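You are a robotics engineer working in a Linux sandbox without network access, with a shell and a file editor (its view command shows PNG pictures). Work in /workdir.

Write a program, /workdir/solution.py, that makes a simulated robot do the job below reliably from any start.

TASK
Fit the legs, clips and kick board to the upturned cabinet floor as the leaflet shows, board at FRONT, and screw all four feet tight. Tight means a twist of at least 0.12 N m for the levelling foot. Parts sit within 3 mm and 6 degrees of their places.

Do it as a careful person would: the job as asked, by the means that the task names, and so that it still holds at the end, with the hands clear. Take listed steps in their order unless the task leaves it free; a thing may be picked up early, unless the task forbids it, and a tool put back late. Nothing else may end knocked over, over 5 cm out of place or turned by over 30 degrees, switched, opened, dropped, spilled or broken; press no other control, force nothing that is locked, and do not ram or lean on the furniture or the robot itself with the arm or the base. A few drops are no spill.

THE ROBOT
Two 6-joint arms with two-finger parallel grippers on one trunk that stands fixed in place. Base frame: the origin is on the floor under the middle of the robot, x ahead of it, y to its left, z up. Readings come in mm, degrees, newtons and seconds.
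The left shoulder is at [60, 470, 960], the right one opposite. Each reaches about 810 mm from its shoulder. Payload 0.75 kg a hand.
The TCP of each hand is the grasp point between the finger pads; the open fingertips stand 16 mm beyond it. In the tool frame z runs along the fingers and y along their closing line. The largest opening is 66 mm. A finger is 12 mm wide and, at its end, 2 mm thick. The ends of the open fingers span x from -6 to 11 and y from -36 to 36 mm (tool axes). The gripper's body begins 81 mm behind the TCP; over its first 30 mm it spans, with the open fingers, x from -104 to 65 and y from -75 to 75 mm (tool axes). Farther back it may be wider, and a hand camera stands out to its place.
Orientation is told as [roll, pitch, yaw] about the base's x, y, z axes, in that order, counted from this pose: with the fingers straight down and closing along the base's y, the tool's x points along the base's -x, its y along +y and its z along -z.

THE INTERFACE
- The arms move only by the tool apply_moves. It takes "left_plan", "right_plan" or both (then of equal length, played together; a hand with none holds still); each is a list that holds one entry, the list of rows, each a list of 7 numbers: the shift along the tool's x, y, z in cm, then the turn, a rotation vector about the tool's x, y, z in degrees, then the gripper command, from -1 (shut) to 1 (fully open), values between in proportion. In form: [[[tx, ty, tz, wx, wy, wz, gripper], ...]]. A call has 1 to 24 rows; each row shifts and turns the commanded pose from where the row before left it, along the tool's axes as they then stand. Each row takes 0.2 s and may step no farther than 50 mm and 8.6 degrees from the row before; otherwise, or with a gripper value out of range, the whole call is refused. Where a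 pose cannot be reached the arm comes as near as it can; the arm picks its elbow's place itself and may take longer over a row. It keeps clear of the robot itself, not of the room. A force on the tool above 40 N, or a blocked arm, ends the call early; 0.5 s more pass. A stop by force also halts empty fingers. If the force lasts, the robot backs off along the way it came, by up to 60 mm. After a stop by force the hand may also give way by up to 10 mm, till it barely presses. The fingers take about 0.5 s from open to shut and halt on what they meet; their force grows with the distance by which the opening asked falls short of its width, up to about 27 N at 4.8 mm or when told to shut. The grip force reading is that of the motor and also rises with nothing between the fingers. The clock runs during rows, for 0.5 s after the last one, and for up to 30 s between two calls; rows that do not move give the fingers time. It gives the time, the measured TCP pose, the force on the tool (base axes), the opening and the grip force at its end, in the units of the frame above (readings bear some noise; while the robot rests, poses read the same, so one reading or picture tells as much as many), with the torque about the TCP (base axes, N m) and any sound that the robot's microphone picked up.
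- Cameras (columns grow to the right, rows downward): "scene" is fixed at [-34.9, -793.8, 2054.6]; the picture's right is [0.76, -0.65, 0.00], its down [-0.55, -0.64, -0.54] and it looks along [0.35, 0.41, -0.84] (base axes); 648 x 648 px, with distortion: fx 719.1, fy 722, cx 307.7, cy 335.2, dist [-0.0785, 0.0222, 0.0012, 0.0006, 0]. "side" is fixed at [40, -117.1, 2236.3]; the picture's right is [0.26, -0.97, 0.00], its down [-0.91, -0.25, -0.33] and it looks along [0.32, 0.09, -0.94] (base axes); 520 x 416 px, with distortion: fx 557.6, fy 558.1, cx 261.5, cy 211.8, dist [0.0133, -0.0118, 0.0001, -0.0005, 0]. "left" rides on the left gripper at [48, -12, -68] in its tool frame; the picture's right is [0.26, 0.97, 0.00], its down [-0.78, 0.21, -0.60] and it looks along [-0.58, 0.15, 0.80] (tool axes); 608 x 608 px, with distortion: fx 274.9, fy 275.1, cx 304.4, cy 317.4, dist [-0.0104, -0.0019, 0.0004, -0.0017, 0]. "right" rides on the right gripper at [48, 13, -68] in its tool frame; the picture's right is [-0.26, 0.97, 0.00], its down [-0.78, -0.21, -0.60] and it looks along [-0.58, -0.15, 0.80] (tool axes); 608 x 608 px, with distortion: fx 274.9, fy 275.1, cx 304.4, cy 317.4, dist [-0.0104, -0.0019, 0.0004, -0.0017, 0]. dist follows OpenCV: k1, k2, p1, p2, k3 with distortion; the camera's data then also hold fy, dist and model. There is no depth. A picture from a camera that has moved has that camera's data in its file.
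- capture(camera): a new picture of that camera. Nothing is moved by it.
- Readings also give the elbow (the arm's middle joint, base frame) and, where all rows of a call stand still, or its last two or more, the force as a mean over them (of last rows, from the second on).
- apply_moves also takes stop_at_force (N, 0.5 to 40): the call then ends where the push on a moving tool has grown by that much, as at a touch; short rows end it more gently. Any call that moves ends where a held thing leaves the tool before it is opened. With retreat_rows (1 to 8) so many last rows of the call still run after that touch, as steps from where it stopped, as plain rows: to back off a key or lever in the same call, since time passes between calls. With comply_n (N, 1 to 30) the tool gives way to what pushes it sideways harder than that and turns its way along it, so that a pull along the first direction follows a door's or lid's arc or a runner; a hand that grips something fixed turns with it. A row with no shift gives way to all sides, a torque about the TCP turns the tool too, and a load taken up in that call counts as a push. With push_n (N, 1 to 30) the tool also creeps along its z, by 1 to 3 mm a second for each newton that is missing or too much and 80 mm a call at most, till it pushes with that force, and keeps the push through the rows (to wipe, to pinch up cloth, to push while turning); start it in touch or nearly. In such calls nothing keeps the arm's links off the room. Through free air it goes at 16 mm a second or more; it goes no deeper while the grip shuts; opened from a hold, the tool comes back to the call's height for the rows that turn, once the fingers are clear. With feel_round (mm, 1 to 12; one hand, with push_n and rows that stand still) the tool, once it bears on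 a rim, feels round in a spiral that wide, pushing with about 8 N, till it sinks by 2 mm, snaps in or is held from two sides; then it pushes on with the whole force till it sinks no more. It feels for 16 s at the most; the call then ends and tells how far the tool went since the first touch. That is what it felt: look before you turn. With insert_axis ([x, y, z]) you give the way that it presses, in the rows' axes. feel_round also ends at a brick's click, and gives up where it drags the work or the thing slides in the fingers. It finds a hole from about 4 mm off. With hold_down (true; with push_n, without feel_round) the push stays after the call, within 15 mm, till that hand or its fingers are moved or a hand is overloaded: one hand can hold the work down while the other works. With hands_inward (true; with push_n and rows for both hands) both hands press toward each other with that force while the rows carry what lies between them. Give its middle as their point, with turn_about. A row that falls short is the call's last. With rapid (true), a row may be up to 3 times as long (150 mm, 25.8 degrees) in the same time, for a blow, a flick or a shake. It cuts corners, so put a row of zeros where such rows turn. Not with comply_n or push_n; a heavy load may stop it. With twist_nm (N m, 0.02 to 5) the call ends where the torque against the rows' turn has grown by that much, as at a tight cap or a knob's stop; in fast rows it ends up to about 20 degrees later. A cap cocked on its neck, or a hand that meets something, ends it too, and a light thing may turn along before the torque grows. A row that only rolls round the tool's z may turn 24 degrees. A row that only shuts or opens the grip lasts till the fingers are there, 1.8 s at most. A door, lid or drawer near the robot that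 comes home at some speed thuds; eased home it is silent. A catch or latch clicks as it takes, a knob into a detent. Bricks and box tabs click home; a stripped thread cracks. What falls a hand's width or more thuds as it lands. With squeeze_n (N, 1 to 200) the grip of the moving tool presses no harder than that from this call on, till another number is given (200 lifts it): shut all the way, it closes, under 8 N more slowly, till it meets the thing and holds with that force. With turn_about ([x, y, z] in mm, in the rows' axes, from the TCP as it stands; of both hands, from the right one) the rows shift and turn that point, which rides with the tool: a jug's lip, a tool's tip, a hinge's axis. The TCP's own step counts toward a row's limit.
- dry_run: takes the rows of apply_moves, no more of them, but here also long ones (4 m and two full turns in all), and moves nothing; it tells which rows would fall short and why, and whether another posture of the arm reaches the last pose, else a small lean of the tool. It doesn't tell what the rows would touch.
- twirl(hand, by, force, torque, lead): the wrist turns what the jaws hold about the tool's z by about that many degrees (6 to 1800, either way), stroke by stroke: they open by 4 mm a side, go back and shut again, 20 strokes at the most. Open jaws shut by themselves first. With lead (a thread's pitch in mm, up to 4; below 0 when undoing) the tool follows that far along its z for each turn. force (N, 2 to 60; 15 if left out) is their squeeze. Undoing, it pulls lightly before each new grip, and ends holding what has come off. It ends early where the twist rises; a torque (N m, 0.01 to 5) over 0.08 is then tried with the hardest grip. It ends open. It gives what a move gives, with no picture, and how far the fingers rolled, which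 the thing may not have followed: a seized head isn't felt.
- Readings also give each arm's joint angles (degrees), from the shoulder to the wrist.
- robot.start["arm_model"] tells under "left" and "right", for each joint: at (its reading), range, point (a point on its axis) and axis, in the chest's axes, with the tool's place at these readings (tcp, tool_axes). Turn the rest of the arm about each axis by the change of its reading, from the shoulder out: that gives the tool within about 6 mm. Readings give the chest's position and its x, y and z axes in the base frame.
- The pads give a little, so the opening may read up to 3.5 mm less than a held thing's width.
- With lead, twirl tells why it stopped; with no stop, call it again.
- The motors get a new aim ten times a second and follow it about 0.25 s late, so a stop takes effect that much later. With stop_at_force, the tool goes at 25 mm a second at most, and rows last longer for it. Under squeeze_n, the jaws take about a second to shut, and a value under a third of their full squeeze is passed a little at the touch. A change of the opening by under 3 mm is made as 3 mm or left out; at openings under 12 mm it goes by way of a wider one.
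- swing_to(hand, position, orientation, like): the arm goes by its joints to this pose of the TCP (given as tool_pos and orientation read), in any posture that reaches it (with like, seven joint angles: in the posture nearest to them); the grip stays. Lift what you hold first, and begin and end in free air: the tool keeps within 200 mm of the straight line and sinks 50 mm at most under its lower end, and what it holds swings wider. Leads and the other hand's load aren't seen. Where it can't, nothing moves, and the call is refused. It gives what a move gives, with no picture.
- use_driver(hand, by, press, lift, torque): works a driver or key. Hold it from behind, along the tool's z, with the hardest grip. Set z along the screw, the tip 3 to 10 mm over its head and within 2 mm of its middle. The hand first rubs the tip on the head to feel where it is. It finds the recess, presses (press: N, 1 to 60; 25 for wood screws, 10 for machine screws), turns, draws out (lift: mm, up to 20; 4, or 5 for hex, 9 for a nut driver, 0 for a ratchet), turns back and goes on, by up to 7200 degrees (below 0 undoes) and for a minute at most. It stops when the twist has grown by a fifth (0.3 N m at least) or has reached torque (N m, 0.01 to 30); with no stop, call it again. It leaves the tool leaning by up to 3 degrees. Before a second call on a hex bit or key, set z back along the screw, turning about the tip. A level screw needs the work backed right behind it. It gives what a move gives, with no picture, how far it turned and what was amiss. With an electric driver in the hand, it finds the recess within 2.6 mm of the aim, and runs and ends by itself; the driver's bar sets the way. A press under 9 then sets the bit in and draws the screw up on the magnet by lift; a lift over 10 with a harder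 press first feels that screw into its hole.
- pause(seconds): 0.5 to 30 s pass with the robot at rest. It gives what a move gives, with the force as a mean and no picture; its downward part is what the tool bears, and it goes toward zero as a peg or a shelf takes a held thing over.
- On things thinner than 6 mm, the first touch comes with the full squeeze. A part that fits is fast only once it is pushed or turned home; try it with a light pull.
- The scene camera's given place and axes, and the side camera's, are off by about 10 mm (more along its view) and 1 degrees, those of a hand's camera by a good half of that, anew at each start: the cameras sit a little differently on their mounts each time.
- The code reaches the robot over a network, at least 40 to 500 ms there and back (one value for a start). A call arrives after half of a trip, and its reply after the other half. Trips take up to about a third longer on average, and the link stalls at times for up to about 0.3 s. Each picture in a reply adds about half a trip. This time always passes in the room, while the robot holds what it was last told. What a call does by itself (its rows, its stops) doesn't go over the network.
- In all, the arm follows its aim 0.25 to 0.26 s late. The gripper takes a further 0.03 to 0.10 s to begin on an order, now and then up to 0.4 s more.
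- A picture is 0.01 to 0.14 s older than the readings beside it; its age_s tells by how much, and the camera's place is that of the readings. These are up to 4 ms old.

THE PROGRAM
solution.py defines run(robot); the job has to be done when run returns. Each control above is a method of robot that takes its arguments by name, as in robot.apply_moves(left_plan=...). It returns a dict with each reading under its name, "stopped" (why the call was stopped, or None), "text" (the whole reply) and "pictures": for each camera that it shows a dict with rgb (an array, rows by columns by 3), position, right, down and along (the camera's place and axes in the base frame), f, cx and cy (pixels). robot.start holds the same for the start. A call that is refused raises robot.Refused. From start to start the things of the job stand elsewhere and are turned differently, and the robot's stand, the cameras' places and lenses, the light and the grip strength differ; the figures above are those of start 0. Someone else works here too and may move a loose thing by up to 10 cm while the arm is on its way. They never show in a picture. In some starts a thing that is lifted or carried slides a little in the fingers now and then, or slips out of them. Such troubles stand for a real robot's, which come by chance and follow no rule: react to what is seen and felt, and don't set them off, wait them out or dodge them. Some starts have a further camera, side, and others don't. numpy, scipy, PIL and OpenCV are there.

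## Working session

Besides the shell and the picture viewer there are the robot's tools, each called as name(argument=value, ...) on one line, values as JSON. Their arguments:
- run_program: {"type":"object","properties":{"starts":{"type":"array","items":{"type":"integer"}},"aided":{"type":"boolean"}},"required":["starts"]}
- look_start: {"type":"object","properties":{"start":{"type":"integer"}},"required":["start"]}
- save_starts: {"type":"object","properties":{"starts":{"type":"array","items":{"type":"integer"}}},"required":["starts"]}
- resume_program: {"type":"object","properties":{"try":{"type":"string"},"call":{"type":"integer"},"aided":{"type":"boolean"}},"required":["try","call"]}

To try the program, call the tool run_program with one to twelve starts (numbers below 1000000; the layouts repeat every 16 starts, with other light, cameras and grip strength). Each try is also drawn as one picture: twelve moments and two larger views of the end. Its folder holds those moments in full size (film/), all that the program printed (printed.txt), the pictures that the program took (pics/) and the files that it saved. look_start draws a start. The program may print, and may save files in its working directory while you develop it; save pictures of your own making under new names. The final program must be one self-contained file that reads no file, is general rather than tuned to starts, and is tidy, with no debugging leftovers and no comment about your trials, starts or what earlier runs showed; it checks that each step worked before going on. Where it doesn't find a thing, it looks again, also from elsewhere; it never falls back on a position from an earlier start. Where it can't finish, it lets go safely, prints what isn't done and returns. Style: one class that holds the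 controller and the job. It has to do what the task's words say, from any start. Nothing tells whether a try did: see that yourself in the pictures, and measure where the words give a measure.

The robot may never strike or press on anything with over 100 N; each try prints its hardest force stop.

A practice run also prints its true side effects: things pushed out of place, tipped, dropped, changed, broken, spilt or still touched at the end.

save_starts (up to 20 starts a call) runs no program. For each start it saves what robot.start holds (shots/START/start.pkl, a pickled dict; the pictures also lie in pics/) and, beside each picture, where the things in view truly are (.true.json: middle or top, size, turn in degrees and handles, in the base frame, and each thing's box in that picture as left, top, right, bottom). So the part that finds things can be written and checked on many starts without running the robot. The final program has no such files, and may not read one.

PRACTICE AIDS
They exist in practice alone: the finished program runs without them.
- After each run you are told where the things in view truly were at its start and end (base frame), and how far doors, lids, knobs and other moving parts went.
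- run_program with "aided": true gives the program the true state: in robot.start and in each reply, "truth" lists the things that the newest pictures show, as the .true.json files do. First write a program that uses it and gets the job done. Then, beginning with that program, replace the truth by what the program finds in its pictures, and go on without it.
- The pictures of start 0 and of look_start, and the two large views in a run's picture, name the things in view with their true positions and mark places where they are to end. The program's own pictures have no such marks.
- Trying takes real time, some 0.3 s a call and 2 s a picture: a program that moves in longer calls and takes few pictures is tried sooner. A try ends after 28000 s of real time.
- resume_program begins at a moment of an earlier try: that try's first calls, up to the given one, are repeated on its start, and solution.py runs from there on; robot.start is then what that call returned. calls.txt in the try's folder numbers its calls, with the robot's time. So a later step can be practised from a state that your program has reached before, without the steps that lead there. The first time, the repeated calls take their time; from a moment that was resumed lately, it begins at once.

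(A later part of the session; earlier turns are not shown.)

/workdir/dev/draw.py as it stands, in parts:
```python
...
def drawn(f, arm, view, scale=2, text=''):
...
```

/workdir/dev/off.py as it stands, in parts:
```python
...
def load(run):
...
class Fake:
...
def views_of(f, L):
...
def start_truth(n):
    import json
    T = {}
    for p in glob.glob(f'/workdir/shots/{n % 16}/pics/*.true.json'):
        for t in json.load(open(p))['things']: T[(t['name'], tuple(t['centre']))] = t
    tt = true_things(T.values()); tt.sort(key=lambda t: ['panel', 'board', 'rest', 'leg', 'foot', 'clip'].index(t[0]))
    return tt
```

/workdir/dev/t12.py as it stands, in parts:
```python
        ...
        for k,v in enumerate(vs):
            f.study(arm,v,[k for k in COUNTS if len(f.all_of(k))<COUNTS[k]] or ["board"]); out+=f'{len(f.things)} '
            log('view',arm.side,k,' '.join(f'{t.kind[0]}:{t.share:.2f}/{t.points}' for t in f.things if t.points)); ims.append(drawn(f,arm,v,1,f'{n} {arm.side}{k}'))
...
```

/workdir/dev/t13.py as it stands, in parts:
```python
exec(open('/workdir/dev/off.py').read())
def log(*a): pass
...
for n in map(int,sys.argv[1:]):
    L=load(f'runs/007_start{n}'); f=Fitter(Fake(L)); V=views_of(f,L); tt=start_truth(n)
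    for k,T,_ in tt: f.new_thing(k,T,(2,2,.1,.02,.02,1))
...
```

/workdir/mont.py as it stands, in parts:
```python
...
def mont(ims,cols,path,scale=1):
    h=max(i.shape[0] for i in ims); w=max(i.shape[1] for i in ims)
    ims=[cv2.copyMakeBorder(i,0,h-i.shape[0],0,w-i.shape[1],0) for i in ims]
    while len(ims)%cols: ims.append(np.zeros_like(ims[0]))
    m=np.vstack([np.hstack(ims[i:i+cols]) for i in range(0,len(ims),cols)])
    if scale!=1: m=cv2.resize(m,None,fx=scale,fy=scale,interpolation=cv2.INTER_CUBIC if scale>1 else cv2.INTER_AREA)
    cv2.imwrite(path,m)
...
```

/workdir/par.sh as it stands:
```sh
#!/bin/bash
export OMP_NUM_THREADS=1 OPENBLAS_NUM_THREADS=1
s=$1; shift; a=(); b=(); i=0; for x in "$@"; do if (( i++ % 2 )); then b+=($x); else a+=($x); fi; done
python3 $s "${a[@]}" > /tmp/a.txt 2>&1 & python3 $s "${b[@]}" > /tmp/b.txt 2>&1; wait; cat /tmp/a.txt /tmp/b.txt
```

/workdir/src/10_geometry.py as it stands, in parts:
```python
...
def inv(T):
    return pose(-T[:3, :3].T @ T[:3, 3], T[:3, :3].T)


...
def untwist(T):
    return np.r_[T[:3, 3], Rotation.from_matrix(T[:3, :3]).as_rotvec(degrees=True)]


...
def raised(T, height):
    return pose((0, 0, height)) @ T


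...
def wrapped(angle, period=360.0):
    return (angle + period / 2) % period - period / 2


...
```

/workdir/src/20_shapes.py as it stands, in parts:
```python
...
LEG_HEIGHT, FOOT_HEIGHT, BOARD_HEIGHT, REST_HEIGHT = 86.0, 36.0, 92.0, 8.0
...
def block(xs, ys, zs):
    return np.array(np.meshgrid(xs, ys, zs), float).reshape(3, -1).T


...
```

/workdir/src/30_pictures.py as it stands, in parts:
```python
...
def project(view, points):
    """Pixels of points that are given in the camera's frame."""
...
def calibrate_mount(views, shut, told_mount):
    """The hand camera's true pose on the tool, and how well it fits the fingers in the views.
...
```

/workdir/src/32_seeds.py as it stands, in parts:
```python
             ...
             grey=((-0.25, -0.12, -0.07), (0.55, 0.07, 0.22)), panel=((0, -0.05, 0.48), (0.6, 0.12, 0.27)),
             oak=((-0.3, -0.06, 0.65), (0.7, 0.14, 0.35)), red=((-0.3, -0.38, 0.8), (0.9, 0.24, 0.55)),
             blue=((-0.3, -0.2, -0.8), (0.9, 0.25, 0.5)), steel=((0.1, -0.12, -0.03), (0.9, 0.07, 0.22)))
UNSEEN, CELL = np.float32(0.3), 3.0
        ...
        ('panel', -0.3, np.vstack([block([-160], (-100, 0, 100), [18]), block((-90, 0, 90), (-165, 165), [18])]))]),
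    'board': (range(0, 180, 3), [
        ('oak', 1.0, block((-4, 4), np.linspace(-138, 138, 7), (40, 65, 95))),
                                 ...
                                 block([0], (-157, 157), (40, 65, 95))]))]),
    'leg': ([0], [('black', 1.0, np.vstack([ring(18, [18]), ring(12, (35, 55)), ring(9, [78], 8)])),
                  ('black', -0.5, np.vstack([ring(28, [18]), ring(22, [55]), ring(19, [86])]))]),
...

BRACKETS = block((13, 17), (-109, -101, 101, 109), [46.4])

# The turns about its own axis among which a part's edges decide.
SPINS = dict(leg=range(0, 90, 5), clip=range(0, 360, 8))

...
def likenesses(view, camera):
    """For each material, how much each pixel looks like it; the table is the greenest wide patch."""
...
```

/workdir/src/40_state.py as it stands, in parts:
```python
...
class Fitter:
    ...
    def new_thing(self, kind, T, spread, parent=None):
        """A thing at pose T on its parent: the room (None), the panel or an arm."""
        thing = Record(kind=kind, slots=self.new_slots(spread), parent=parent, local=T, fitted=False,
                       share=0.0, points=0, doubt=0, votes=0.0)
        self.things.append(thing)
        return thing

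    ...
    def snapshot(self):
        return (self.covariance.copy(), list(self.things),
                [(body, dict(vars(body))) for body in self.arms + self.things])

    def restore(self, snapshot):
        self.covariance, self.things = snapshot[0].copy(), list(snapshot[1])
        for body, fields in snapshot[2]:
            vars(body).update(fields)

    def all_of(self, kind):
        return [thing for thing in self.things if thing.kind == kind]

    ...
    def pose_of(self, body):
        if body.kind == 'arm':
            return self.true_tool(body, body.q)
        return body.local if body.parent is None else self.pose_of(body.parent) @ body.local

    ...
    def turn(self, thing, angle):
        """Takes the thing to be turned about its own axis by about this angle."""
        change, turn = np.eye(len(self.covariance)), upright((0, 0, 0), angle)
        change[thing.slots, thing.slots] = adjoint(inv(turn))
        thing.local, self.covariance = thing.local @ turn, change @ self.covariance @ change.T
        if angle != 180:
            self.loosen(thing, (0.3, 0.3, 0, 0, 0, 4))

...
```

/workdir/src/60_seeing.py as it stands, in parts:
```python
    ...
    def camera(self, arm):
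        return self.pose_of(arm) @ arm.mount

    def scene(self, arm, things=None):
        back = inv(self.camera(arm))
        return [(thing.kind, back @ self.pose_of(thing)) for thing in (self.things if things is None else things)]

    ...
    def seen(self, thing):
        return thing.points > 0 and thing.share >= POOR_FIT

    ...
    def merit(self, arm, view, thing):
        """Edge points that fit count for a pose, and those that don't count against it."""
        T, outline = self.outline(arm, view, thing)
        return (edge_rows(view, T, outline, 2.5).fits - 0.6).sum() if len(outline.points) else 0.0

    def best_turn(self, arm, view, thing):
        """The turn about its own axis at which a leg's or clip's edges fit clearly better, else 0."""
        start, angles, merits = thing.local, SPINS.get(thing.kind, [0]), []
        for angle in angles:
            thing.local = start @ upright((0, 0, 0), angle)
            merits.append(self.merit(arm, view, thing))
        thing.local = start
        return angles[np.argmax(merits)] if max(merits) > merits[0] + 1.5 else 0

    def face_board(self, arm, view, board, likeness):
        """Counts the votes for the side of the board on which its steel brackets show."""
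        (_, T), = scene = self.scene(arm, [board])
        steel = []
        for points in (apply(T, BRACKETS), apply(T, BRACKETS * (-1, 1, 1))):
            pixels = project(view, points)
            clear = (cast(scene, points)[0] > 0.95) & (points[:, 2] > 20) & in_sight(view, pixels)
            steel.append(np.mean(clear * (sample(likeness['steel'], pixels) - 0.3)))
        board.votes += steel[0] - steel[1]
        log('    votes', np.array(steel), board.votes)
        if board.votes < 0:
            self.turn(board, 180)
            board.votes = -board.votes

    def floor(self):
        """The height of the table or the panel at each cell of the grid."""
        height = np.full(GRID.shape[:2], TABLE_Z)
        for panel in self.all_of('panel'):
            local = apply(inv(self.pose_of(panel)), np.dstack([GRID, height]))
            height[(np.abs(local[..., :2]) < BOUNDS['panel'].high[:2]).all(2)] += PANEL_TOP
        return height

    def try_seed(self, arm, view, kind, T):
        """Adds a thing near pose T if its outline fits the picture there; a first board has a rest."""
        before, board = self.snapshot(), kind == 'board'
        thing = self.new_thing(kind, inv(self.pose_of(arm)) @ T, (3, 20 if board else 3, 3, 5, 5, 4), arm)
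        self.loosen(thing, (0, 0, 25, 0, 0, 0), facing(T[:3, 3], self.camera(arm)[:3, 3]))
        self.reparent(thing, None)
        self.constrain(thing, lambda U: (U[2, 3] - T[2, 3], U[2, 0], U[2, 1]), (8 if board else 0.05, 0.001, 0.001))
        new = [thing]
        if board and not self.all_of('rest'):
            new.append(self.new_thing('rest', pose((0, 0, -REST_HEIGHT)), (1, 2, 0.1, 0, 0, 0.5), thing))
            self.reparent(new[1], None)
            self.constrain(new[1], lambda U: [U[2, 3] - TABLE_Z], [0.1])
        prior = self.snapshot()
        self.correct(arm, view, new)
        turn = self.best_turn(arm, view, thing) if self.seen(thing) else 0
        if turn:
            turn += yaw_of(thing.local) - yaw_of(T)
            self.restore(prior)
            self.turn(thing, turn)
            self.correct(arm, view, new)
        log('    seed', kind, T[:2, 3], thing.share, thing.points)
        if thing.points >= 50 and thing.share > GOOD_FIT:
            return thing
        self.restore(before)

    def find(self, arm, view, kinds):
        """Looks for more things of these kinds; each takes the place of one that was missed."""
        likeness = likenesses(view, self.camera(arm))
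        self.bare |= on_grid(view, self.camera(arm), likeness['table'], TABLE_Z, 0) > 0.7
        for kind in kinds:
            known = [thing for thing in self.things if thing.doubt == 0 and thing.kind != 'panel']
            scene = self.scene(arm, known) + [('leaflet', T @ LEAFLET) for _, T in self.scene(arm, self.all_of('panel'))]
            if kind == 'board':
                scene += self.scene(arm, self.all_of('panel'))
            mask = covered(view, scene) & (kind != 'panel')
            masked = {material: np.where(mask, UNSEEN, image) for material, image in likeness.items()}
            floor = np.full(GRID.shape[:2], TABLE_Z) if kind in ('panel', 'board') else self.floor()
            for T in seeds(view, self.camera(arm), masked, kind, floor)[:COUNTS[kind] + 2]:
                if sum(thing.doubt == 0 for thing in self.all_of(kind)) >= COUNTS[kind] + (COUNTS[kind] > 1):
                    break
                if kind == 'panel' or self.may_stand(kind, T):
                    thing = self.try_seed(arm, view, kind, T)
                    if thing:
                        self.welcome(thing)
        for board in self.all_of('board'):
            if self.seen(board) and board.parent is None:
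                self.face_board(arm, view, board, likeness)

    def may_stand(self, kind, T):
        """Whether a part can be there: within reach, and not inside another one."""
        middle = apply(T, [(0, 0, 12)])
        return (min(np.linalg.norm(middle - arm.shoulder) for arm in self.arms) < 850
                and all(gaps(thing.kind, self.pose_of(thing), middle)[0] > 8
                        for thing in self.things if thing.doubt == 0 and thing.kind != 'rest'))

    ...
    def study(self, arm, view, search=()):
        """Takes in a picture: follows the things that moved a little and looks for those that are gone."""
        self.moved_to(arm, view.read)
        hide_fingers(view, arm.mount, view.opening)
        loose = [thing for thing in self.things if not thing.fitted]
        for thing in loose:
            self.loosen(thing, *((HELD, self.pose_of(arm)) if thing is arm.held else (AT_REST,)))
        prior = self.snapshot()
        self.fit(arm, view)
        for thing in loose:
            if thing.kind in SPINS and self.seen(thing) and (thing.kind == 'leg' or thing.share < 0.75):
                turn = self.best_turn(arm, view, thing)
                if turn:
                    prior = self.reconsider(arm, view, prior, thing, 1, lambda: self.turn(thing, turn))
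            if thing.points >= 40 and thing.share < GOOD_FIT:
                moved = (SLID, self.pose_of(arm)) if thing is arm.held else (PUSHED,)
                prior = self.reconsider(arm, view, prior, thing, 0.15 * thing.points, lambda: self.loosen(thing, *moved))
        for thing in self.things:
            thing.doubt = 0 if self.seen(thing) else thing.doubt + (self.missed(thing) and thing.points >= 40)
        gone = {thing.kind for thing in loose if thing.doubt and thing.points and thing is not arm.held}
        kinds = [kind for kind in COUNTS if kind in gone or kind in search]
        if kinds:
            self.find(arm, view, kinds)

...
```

View /workdir/v/a.png

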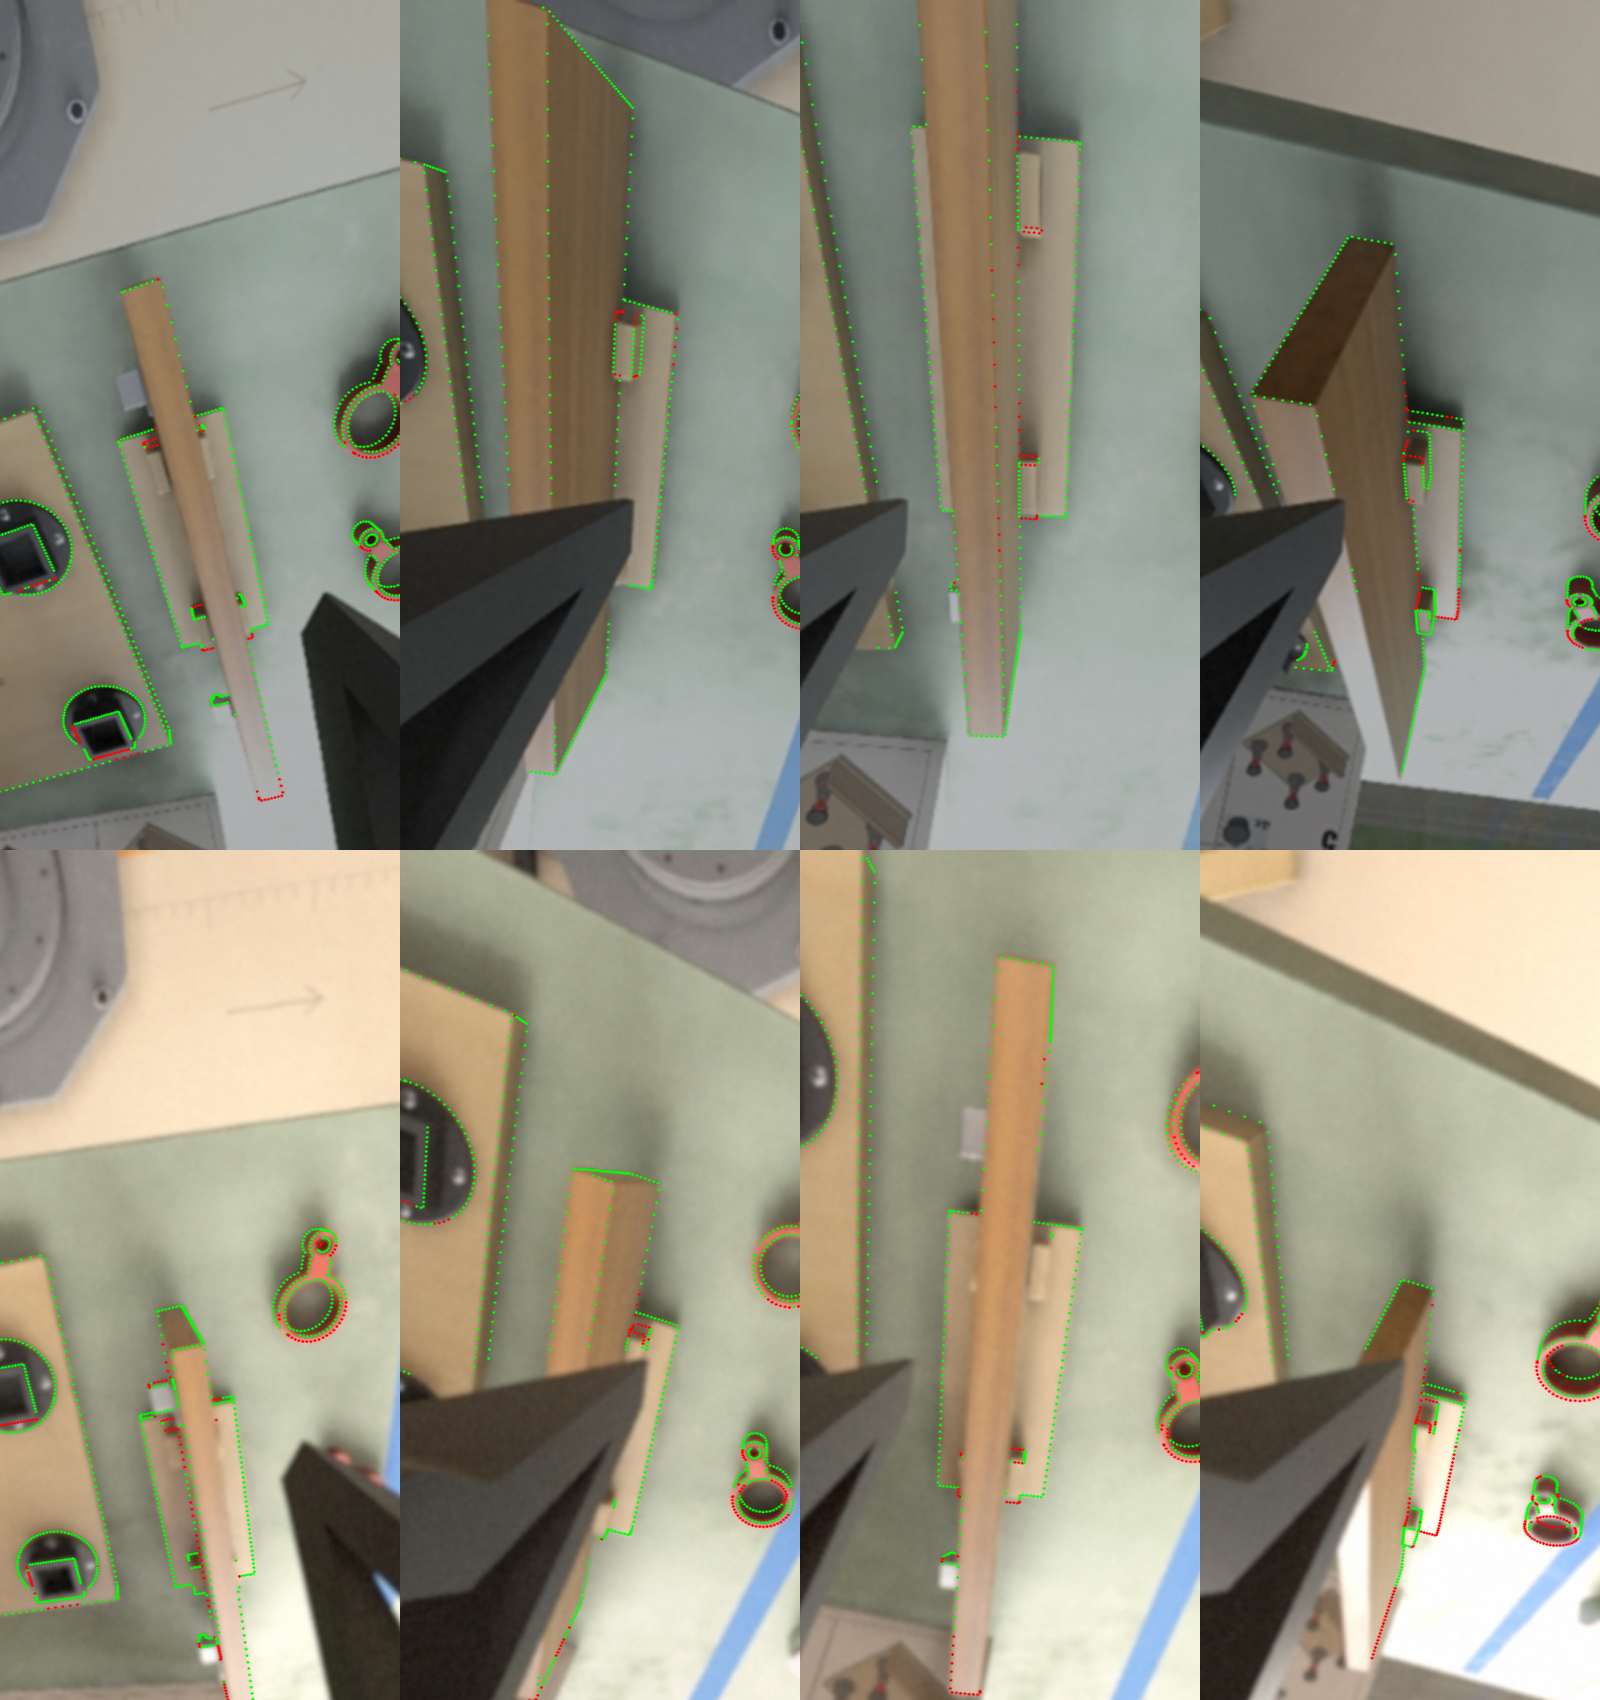

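```bash
cd /workdir && python3 - <<'E'
p='src/32_seeds.py'; s=open(p).read()
a=s.index("    'board': (range(0, 180, 3)"); b=s.index("    'leg': ([0]")
s=s[:a]+"""    'board': (range(0, 180, 2), [
        ('oak', 0.5, block((-4, 4), np.linspace(-100, 100, 5), (40, 70, 100))),
        ('oak', 0.4, block((-4, 4), (-141, -132, 132, 141), (40, 100))),
        ('panel', 0.25, block((-26, 26), (-70, -55, 55, 70), [8])),
        ('oak', -0.3, block((-14, 14), np.linspace(-138, 138, 7), [100])),
        ('oak', -0.4, block([0], (-160, -151, 151, 160), (40, 100))),
        ('panel', -0.25, block((-26, 26), (-95, -82, 82, 95), [8]))]),
"""+s[b:]
s=s.replace("oak=((-0.3, -0.06, 0.65), (0.7, 0.14, 0.35))","oak=((-0.25, -0.1, 0.6), (0.8, 0.16, 0.42))")
open(p,'w').write(s)
p='src/60_seeing.py'; s=open(p).read()
s=s.replace("(3, 20 if board else 3, 3, 5, 5, 4)","(3, 7 if board else 3, 3, 5, 5, 4)")
s=s.replace("lambda U: (U[2, 3] - T[2, 3], U[2, 0], U[2, 1]), (8 if board else 0.05, 0.001, 0.001))","lambda U: (U[2, 3] - T[2, 3], U[2, 0], U[2, 1]), (6 if board else 0.05, 0.001, 0.001))")
s=s.replace("""                if kind == 'panel' or self.may_stand(kind, T):
                    thing = self.try_seed(arm, view, kind, T)""","""                if kind == 'panel' or self.may_stand(kind, T):
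                    thing = self.try_seed(arm, view, kind, raised(T, REST_HEIGHT * (kind == 'board')))""")
open(p,'w').write(s)
E
cat > dev/t14.py <<'E'
exec(open('/workdir/dev/off.py').read())
def log(*a): pass
for n in map(int,sys.argv[1:]):
    L=load(f'runs/007_start{n}'); f=Fitter(Fake(L)); V=views_of(f,L); tt=start_truth(n); B=[T for k,T,_ in tt if k=='board'][0]
    for k,T,_ in tt:
        if k in('panel','clip'): f.new_thing(k,T,(2,2,.1,.02,.02,1))
    arm=f.arms[0]; vs=V['left']; shut=vs.pop(1); arm.mount,sh=calibrate_mount(vs,shut,arm.told_mount); out=''
    for k,v in enumerate(vs):
        f.study(arm,v); s=f.snapshot(); tried=[]; ts=f.try_seed
        def spy(arm,view,kind,T):
            r=ts(arm,view,kind,T); e=untwist(inv(B)@T); tried.append(f'({e[0]:.0f},{e[1]:.0f},{wrapped(e[5],180):.0f})'+(f'{r.share:.2f}' if r else '')); return r
        f.try_seed=spy; f.find(arm,v,['board']); del f.try_seed
        b=f.all_of('board'); out+=' | '+' '.join(tried[:2])
        if b: e=untwist(inv(B)@f.pose_of(b[0])); out+=f' =>{np.linalg.norm(e[:3]):.0f},{e[5]:.0f}'
        f.restore(s)
    print(n,out,flush=True)
E
./par.sh dev/t14.py 1 2 3 5 6 7 8 9 11 13 14 15
```

```text
1  | (-15,1,7)0.77 =>2,-0 | (-0,-2,-1) (1,-92,-5) | (1,43,1) (-0,1,-3)0.90 =>1,-1 | (12,19,1)0.87 =>1,-0
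3  | (-3,-2,1)0.91 =>1,-0 | (3,-2,1) | (1,1,-3)0.84 =>2,-0 | 
6  | (-1,-4,1) | (-4,-3,1) | (2,2,1) (4,44,1) | (-14,-12,-1)
8  | (5,-1,-1)0.83 =>1,-0 | (2,-4,3) | (-1,-1,-1) (1,77,5) | 
11  | (6,-5,-2) | (-3,-4,2) | (3,-5,0) (-3,-88,-8) | 
14  | (6,-0,-3)0.74 =>2,0 |  | (-3,-2,1) (1,-85,5) | 
2  | (4,1,-2)0.83 =>1,-0 | (-2,-2,0) (-2,61,-10) | (4,4,0) (1,85,4) | 
5  | (-5,-3,3)0.86 =>1,0 | (-2,-3,1) | (-2,-3,3)0.88 =>1,0 | 
7  | (-1,3,-1)0.81 =>1,-0 | (9,-2,-5) | (-0,0,-1) (-3,69,7) | 
9  | (3,-3,-2)0.78 =>1,-1 | (3,-3,-2) (5,-51,6) | (3,-3,0) | 
13  | (8,-2,-4)0.77 =>1,0 | (-1,1,2) | (8,-2,-2) (2,-92,-6) | 
15  | (1,0,-1)0.76 =>1,0 | (4,-2,-3) | (4,1,1) | 
```

```bash
cd /workdir && cat > dev/t15.py <<'E'
exec(open('/workdir/dev/off.py').read())
def log(*a): pass
ims=[]
for n in map(int,sys.argv[1:]):
    L=load(f'runs/007_start{n}'); f=Fitter(Fake(L)); V=views_of(f,L); tt=start_truth(n); B=[T for k,T,_ in tt if k=='board'][0]
    for k,T,_ in tt:
        if k in('panel','clip'): f.new_thing(k,T,(2,2,.1,.02,.02,1))
    arm=f.arms[0]; vs=V['left']; shut=vs.pop(1); arm.mount,sh=calibrate_mount(vs,shut,arm.told_mount); out=''
    for k,v in enumerate(vs[:3]):
        f.study(arm,v); s=f.snapshot(); co=f.correct; cnt=[0]
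        def spy(arm,view,ch):
            e0=untwist(inv(B)@f.pose_of(ch[0])); co(arm,view,ch); cnt[0]+=1
            if cnt[0]>1: return
            print(n,k,e0,untwist(inv(B)@f.pose_of(ch[0])),ch[0].share,ch[1].share)
            im=drawn(f,arm,v,2,f'{n} {k}'); c=project(v,f.scene(arm,[ch[0]])[0][1][:3,3])*2
            x=int(np.clip(c[0]-150,0,816)); ims.append(im[:850,x:x+300])
        f.correct=spy; f.find(arm,v,['board']); del f.correct
        f.restore(s)
mont(ims,6,'v/a.png')
E
python3 dev/t15.py 6 2
```

```text
6 0 [  -1.45   -3.52    0.      0.      0.   -179.  ] [  0.94   0.31  -0.02  -0.     0.01 179.83] 0.35 0.8
6 1 [  -4.44   -3.37    0.     -0.     -0.   -179.  ] [  1.02  -0.35   0.01  -0.     0.01 179.7 ] 0.5763358778625954 0.8125
6 2 [   1.86    2.31    0.     -0.     -0.   -179.  ] [  1.15   0.07  -0.01   0.01  -0.01 179.78] 0.5497382198952879 0.88
2 0 [  3.75   1.     0.    -0.    -0.   178.  ] [  1.2   -0.13   0.01  -0.01   0.01 179.73] 0.8341968911917098 0.7857142857142857
2 1 [  -2.25   -2.      0.     -0.      0.   -180.  ] [  0.8   -0.11   0.    -0.     0.02 179.71] 0.51 0.7559055118110236
2 2 [   3.75    4.      0.      0.     -0.   -180.  ] [  1.12   5.89  -0.01  -0.01   0.   179.85] 0.4 0.8489208633093526
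```

View /workdir/v/a.png

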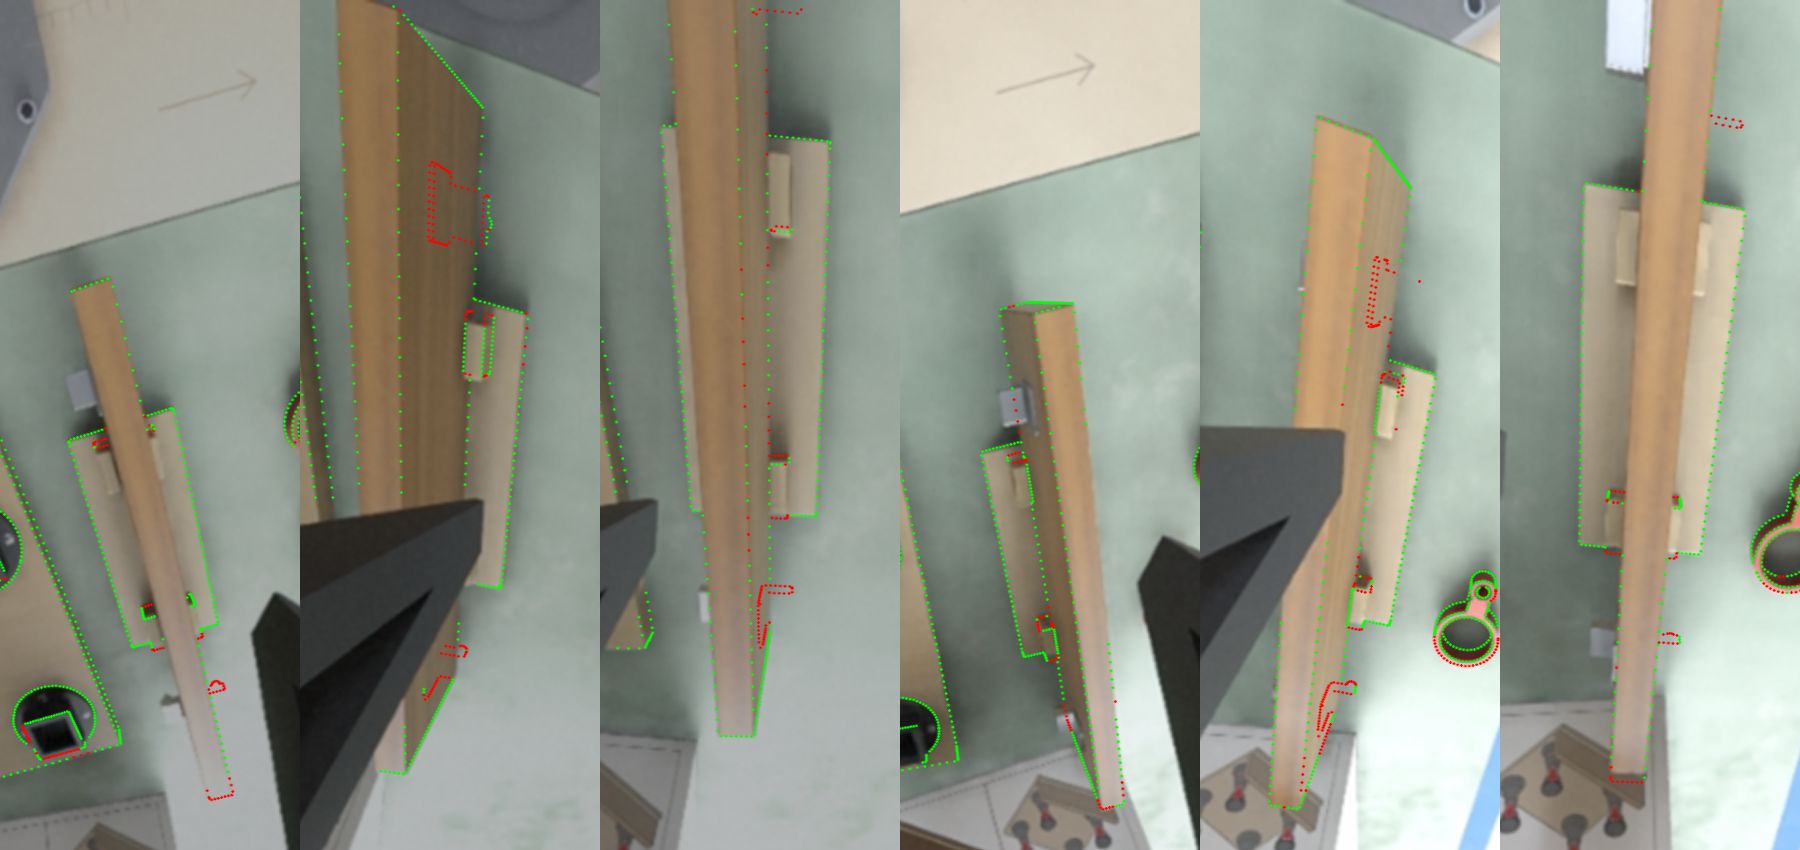

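```bash
cd /workdir && cat > dev/t16.py <<'E'
exec(open('/workdir/dev/off.py').read())
def log(*a): pass
for n in map(int,sys.argv[1:]):
    L=load(f'runs/007_start{n}'); f=Fitter(Fake(L)); V=views_of(f,L); tt=start_truth(n)
    for k,T,_ in tt: f.new_thing(k,T,(2,2,.1,.02,.02,1))
    arm=f.arms[0]; vs=V['left']; shut=vs.pop(1); arm.mount,sh=calibrate_mount(vs,shut,arm.told_mount); out=''
    for k,v in enumerate(vs):
        f.study(arm,v); b=f.all_of('board')[0]; m0=f.merit(arm,v,b); f.turn(b,180); m1=f.merit(arm,v,b); f.turn(b,180)
        b.votes=10; f.face_board(arm,v,b,likenesses(v,f.camera(arm))); out+=f' | {m0-m1:6.1f} {b.votes-10:5.2f}'
    print(n,out,flush=True)
E
./par.sh dev/t16.py 1 2 3 5 6 7 8 9 11 13 14 15
```

```text
1  |    6.2  0.35 |   48.2  0.50 |    5.6  0.70 |    3.2  0.67
3  |   11.2  0.35 |   71.2  0.54 |   21.8  0.34 |   49.8  0.38
6  |   39.6  0.59 |   64.4  0.30 |   45.8  0.10 |   76.4 -0.10
8  |   32.0  0.67 |   86.2  0.17 |   44.0  0.74 |   46.6  0.22
11  |   41.0  0.53 |   56.4  0.21 |   64.2  0.75 |   45.6 -0.03
14  |   21.0  0.59 |   32.8  0.15 |   83.2  0.14 |   42.4 -0.34
2  |   26.4  0.70 |   76.2  0.27 |   48.2  0.84 |   30.8 -0.00
5  |   12.4  0.65 |   51.4  0.49 |   19.8  0.63 |    9.0  0.40
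7  |   40.0  0.70 |   77.0  0.23 |   50.6  0.89 |   51.2  0.36
9  |   25.2  0.69 |   85.0  0.16 |   34.2  0.47 |   60.6 -0.22
13  |    7.4  0.57 |   64.6  0.25 |   37.8  0.70 |   64.4  0.04
15  |   51.0  0.63 |   84.2  0.26 |   41.8  0.67 |   62.4  0.09
```

```bash
cd /workdir && python3 - <<'E'
p='src/32_seeds.py'; s=open(p).read()
s=s.replace(", steel=((0.1, -0.12, -0.03), (0.9, 0.07, 0.22)))",")").replace("BRACKETS = block((13, 17), (-109, -101, 101, 109), [46.4])\n\n","\n")
s=s.replace("SPINS = dict(leg=","SPINS = dict(board=(0, 180), leg=")
open(p,'w').write(s)
p='src/40_state.py'; s=open(p).read()
s=s.replace(", votes=0.0)",")")
open(p,'w').write(s)
p='src/60_seeing.py'; s=open(p).read()
a=s.index("    def face_board("); b=s.index("    def floor(")
s=s[:a]+s[b:]
a=s.index("        for board in self.all_of('board'):\n            if self.seen(board)"); b=s.index("\n    def may_stand")
s=s[:a]+s[b:]
s=s.replace("at which a leg's or clip's edges fit clearly better","at which a part's edges fit clearly better")
s=s.replace("if thing.kind in SPINS and self.seen(thing) and (thing.kind == 'leg' or thing.share < 0.75):","if thing.kind in SPINS and self.seen(thing) and (thing.kind == 'leg' or thing is not arm.held and thing.share < 0.85):")
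s=s.replace("turn = self.best_turn(arm, view, thing) if self.seen(thing) else 0","turn = self.best_turn(arm, view, thing) if thing.points and thing.share > 0.25 else 0")
open(p,'w').write(s)
E
sed -i 's/ or \["board"\])/)/' dev/t12.py; ./par.sh dev/t14.py 1 2 3 5 6 7 8 9 11 13 14 15;  ./par.sh dev/t12.py 1 2 3 5 6 7 8 9 11 13 14 15
```

```text
1  | (-15,1,7)0.72 =>1,-0 | (-0,-2,-1)0.75 =>1,-1 | (1,43,1) (-0,1,-3)0.80 =>1,-0 | (12,19,1)0.87 =>1,180
3  | (-3,-2,1)0.85 =>1,0 | (3,-2,1)0.78 =>1,-0 | (1,1,-3)0.90 =>2,-0 | 
6  | (-1,-4,1)0.71 =>1,-0 | (-4,-3,1)0.99 =>1,-0 | (2,2,1)0.85 =>1,-0 | (-14,-12,-1)0.92 =>1,-0
8  | (5,-1,-1)0.88 =>1,-0 | (2,-4,3)0.85 =>1,-1 | (-1,-1,-1)0.91 =>1,-1 | 
11  | (6,-5,-2)0.74 =>3,-1 | (-3,-4,2)0.70 =>2,2 | (3,-5,0)0.84 =>3,-0 | 
14  | (6,-0,-3)0.79 =>2,0 |  | (-3,-2,1)0.78 =>1,0 | 
2  | (4,1,-2)0.84 =>1,-0 | (-2,-2,0)0.85 =>1,-0 | (4,4,0)0.86 =>1,-0 | 
5  | (-5,-3,3)0.79 =>1,0 | (-2,-3,1)0.80 =>1,0 | (-2,-3,3)0.84 =>1,0 | 
7  | (-1,3,-1)0.91 =>1,-0 | (9,-2,-5)0.88 =>1,-0 | (-0,0,-1)0.99 =>1,-0 | 
9  | (3,-3,-2)0.83 =>1,-0 | (3,-3,-2)0.95 =>1,-0 | (3,-3,0)0.97 =>1,-1 | 
13  | (8,-2,-4)0.77 =>1,0 | (-1,1,2)0.76 =>1,0 | (8,-2,-2)0.74 =>2,0 | 
15  | (1,0,-1)0.92 =>1,0 | (4,-2,-3)0.93 =>0,0 | (4,1,1)0.99 =>0,0 | 
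1 16s 7 8 8 8 13 13 13 13  p0/0 b2/-1 r2/179 l2/0 f2/-0 f1/-0 c3/0 c2/-0 l1/2 l1/-8 l2/1 f1/0 f2/-0 [ 7.14  5.62 -0.62]
3 14s 5 6 6 6 12 13 13 13  p0/0 b1/0 r1/-180 f2/0 c2/0 c3/1 l3/-1 l2/-0 l2/1 l1/2 f2/-0 f3/0 f3/-0 [ 9.19 -0.38 -0.43]
6 19s 5 5 5 5 11 13 13 13  p0/0 b1/0 r1/180 c2/1 c2/0 l3/0 l4/-19 l2/-1 l2/2 f2/0 f1/0 f3/0 f4/-0 [-4.79  5.2  -0.3 ]
8 15s 4 5 5 5 11 12 13 13  p0/0 b1/-0 r0/180 c1/1 c1/1 l2/0 l2/3 l1/1 l1/-1 f1/-0 f0/-0 f1/0 f2/0 [ 7.82  9.87 -0.68]
11 18s 2 5 5 5 12 13 13 13  p0/0 c3/0 b3/-0 r2/179 c3/-2 l2/5 l3/-4 l3/1 l3/1 f2/-0 f3/-0 f3/0 f3/0 [11.64 -5.6  -0.53]
14 15s 5 6 6 6 10 13 13 13  p0/0 b2/-0 r2/180 f2/-0 c3/-0 c3/-1 l1/-1 l1/2 l1/5 f2/0 l1/-8 f2/-0 f1/0 [-2.18 -2.46  0.95]
2 15s 4 5 5 5 11 13 13 13  p0/0 b1/-0 r1/180 c2/0 c2/0 l0/-4 l1/9 l1/1 l1/38 f1/-0 f1/0 f1/0 f2/0 [ 4.38 -0.63  0.46]
5 17s 5 6 6 6 11 12 13 13  p0/0 b1/0 f2/0 c1/1 c1/1 l2/-20 l1/-3 l3/-0 l2/2 f2/-0 f1/-0 f2/-0 [-3.92 -6.13 -0.11]
7 16s 4 5 5 5 11 13 13 13  p0/0 b1/0 r1/-180 c2/0 c2/1 l3/1 l2/7 l3/-7 l2/3 f2/0 f2/0 f2/-0 f2/0 [ 3.83  0.77 -0.75]
9 17s 5 5 6 6 11 13 13 13  p0/0 b1/-1 r2/179 f1/-0 c2/0 c2/-0 l2/15 l1/2 l1/-5 l2/0 f0/0 f1/0 f1/0 [-8.04 -4.12  0.11]
13 14s 5 5 6 6 10 12 13 13  p0/0 b3/-0 r2/180 f2/-0 c2/-1 c3/0 l2/-3 l2/-2 l1/-2 l1/-1 f1/-0 f2/-0 f3/-0 [-6.21 -5.14  0.83]
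15 15s 5 5 5 5 9 13 13 13  p0/0 b0/0 r1/-180 c1/-0 c1/1 l0/2 l1/-4 l1/-16 l1/0 f1/0 f1/0 f1/-0 f1/0 [-2.16  3.56  1.16]
```

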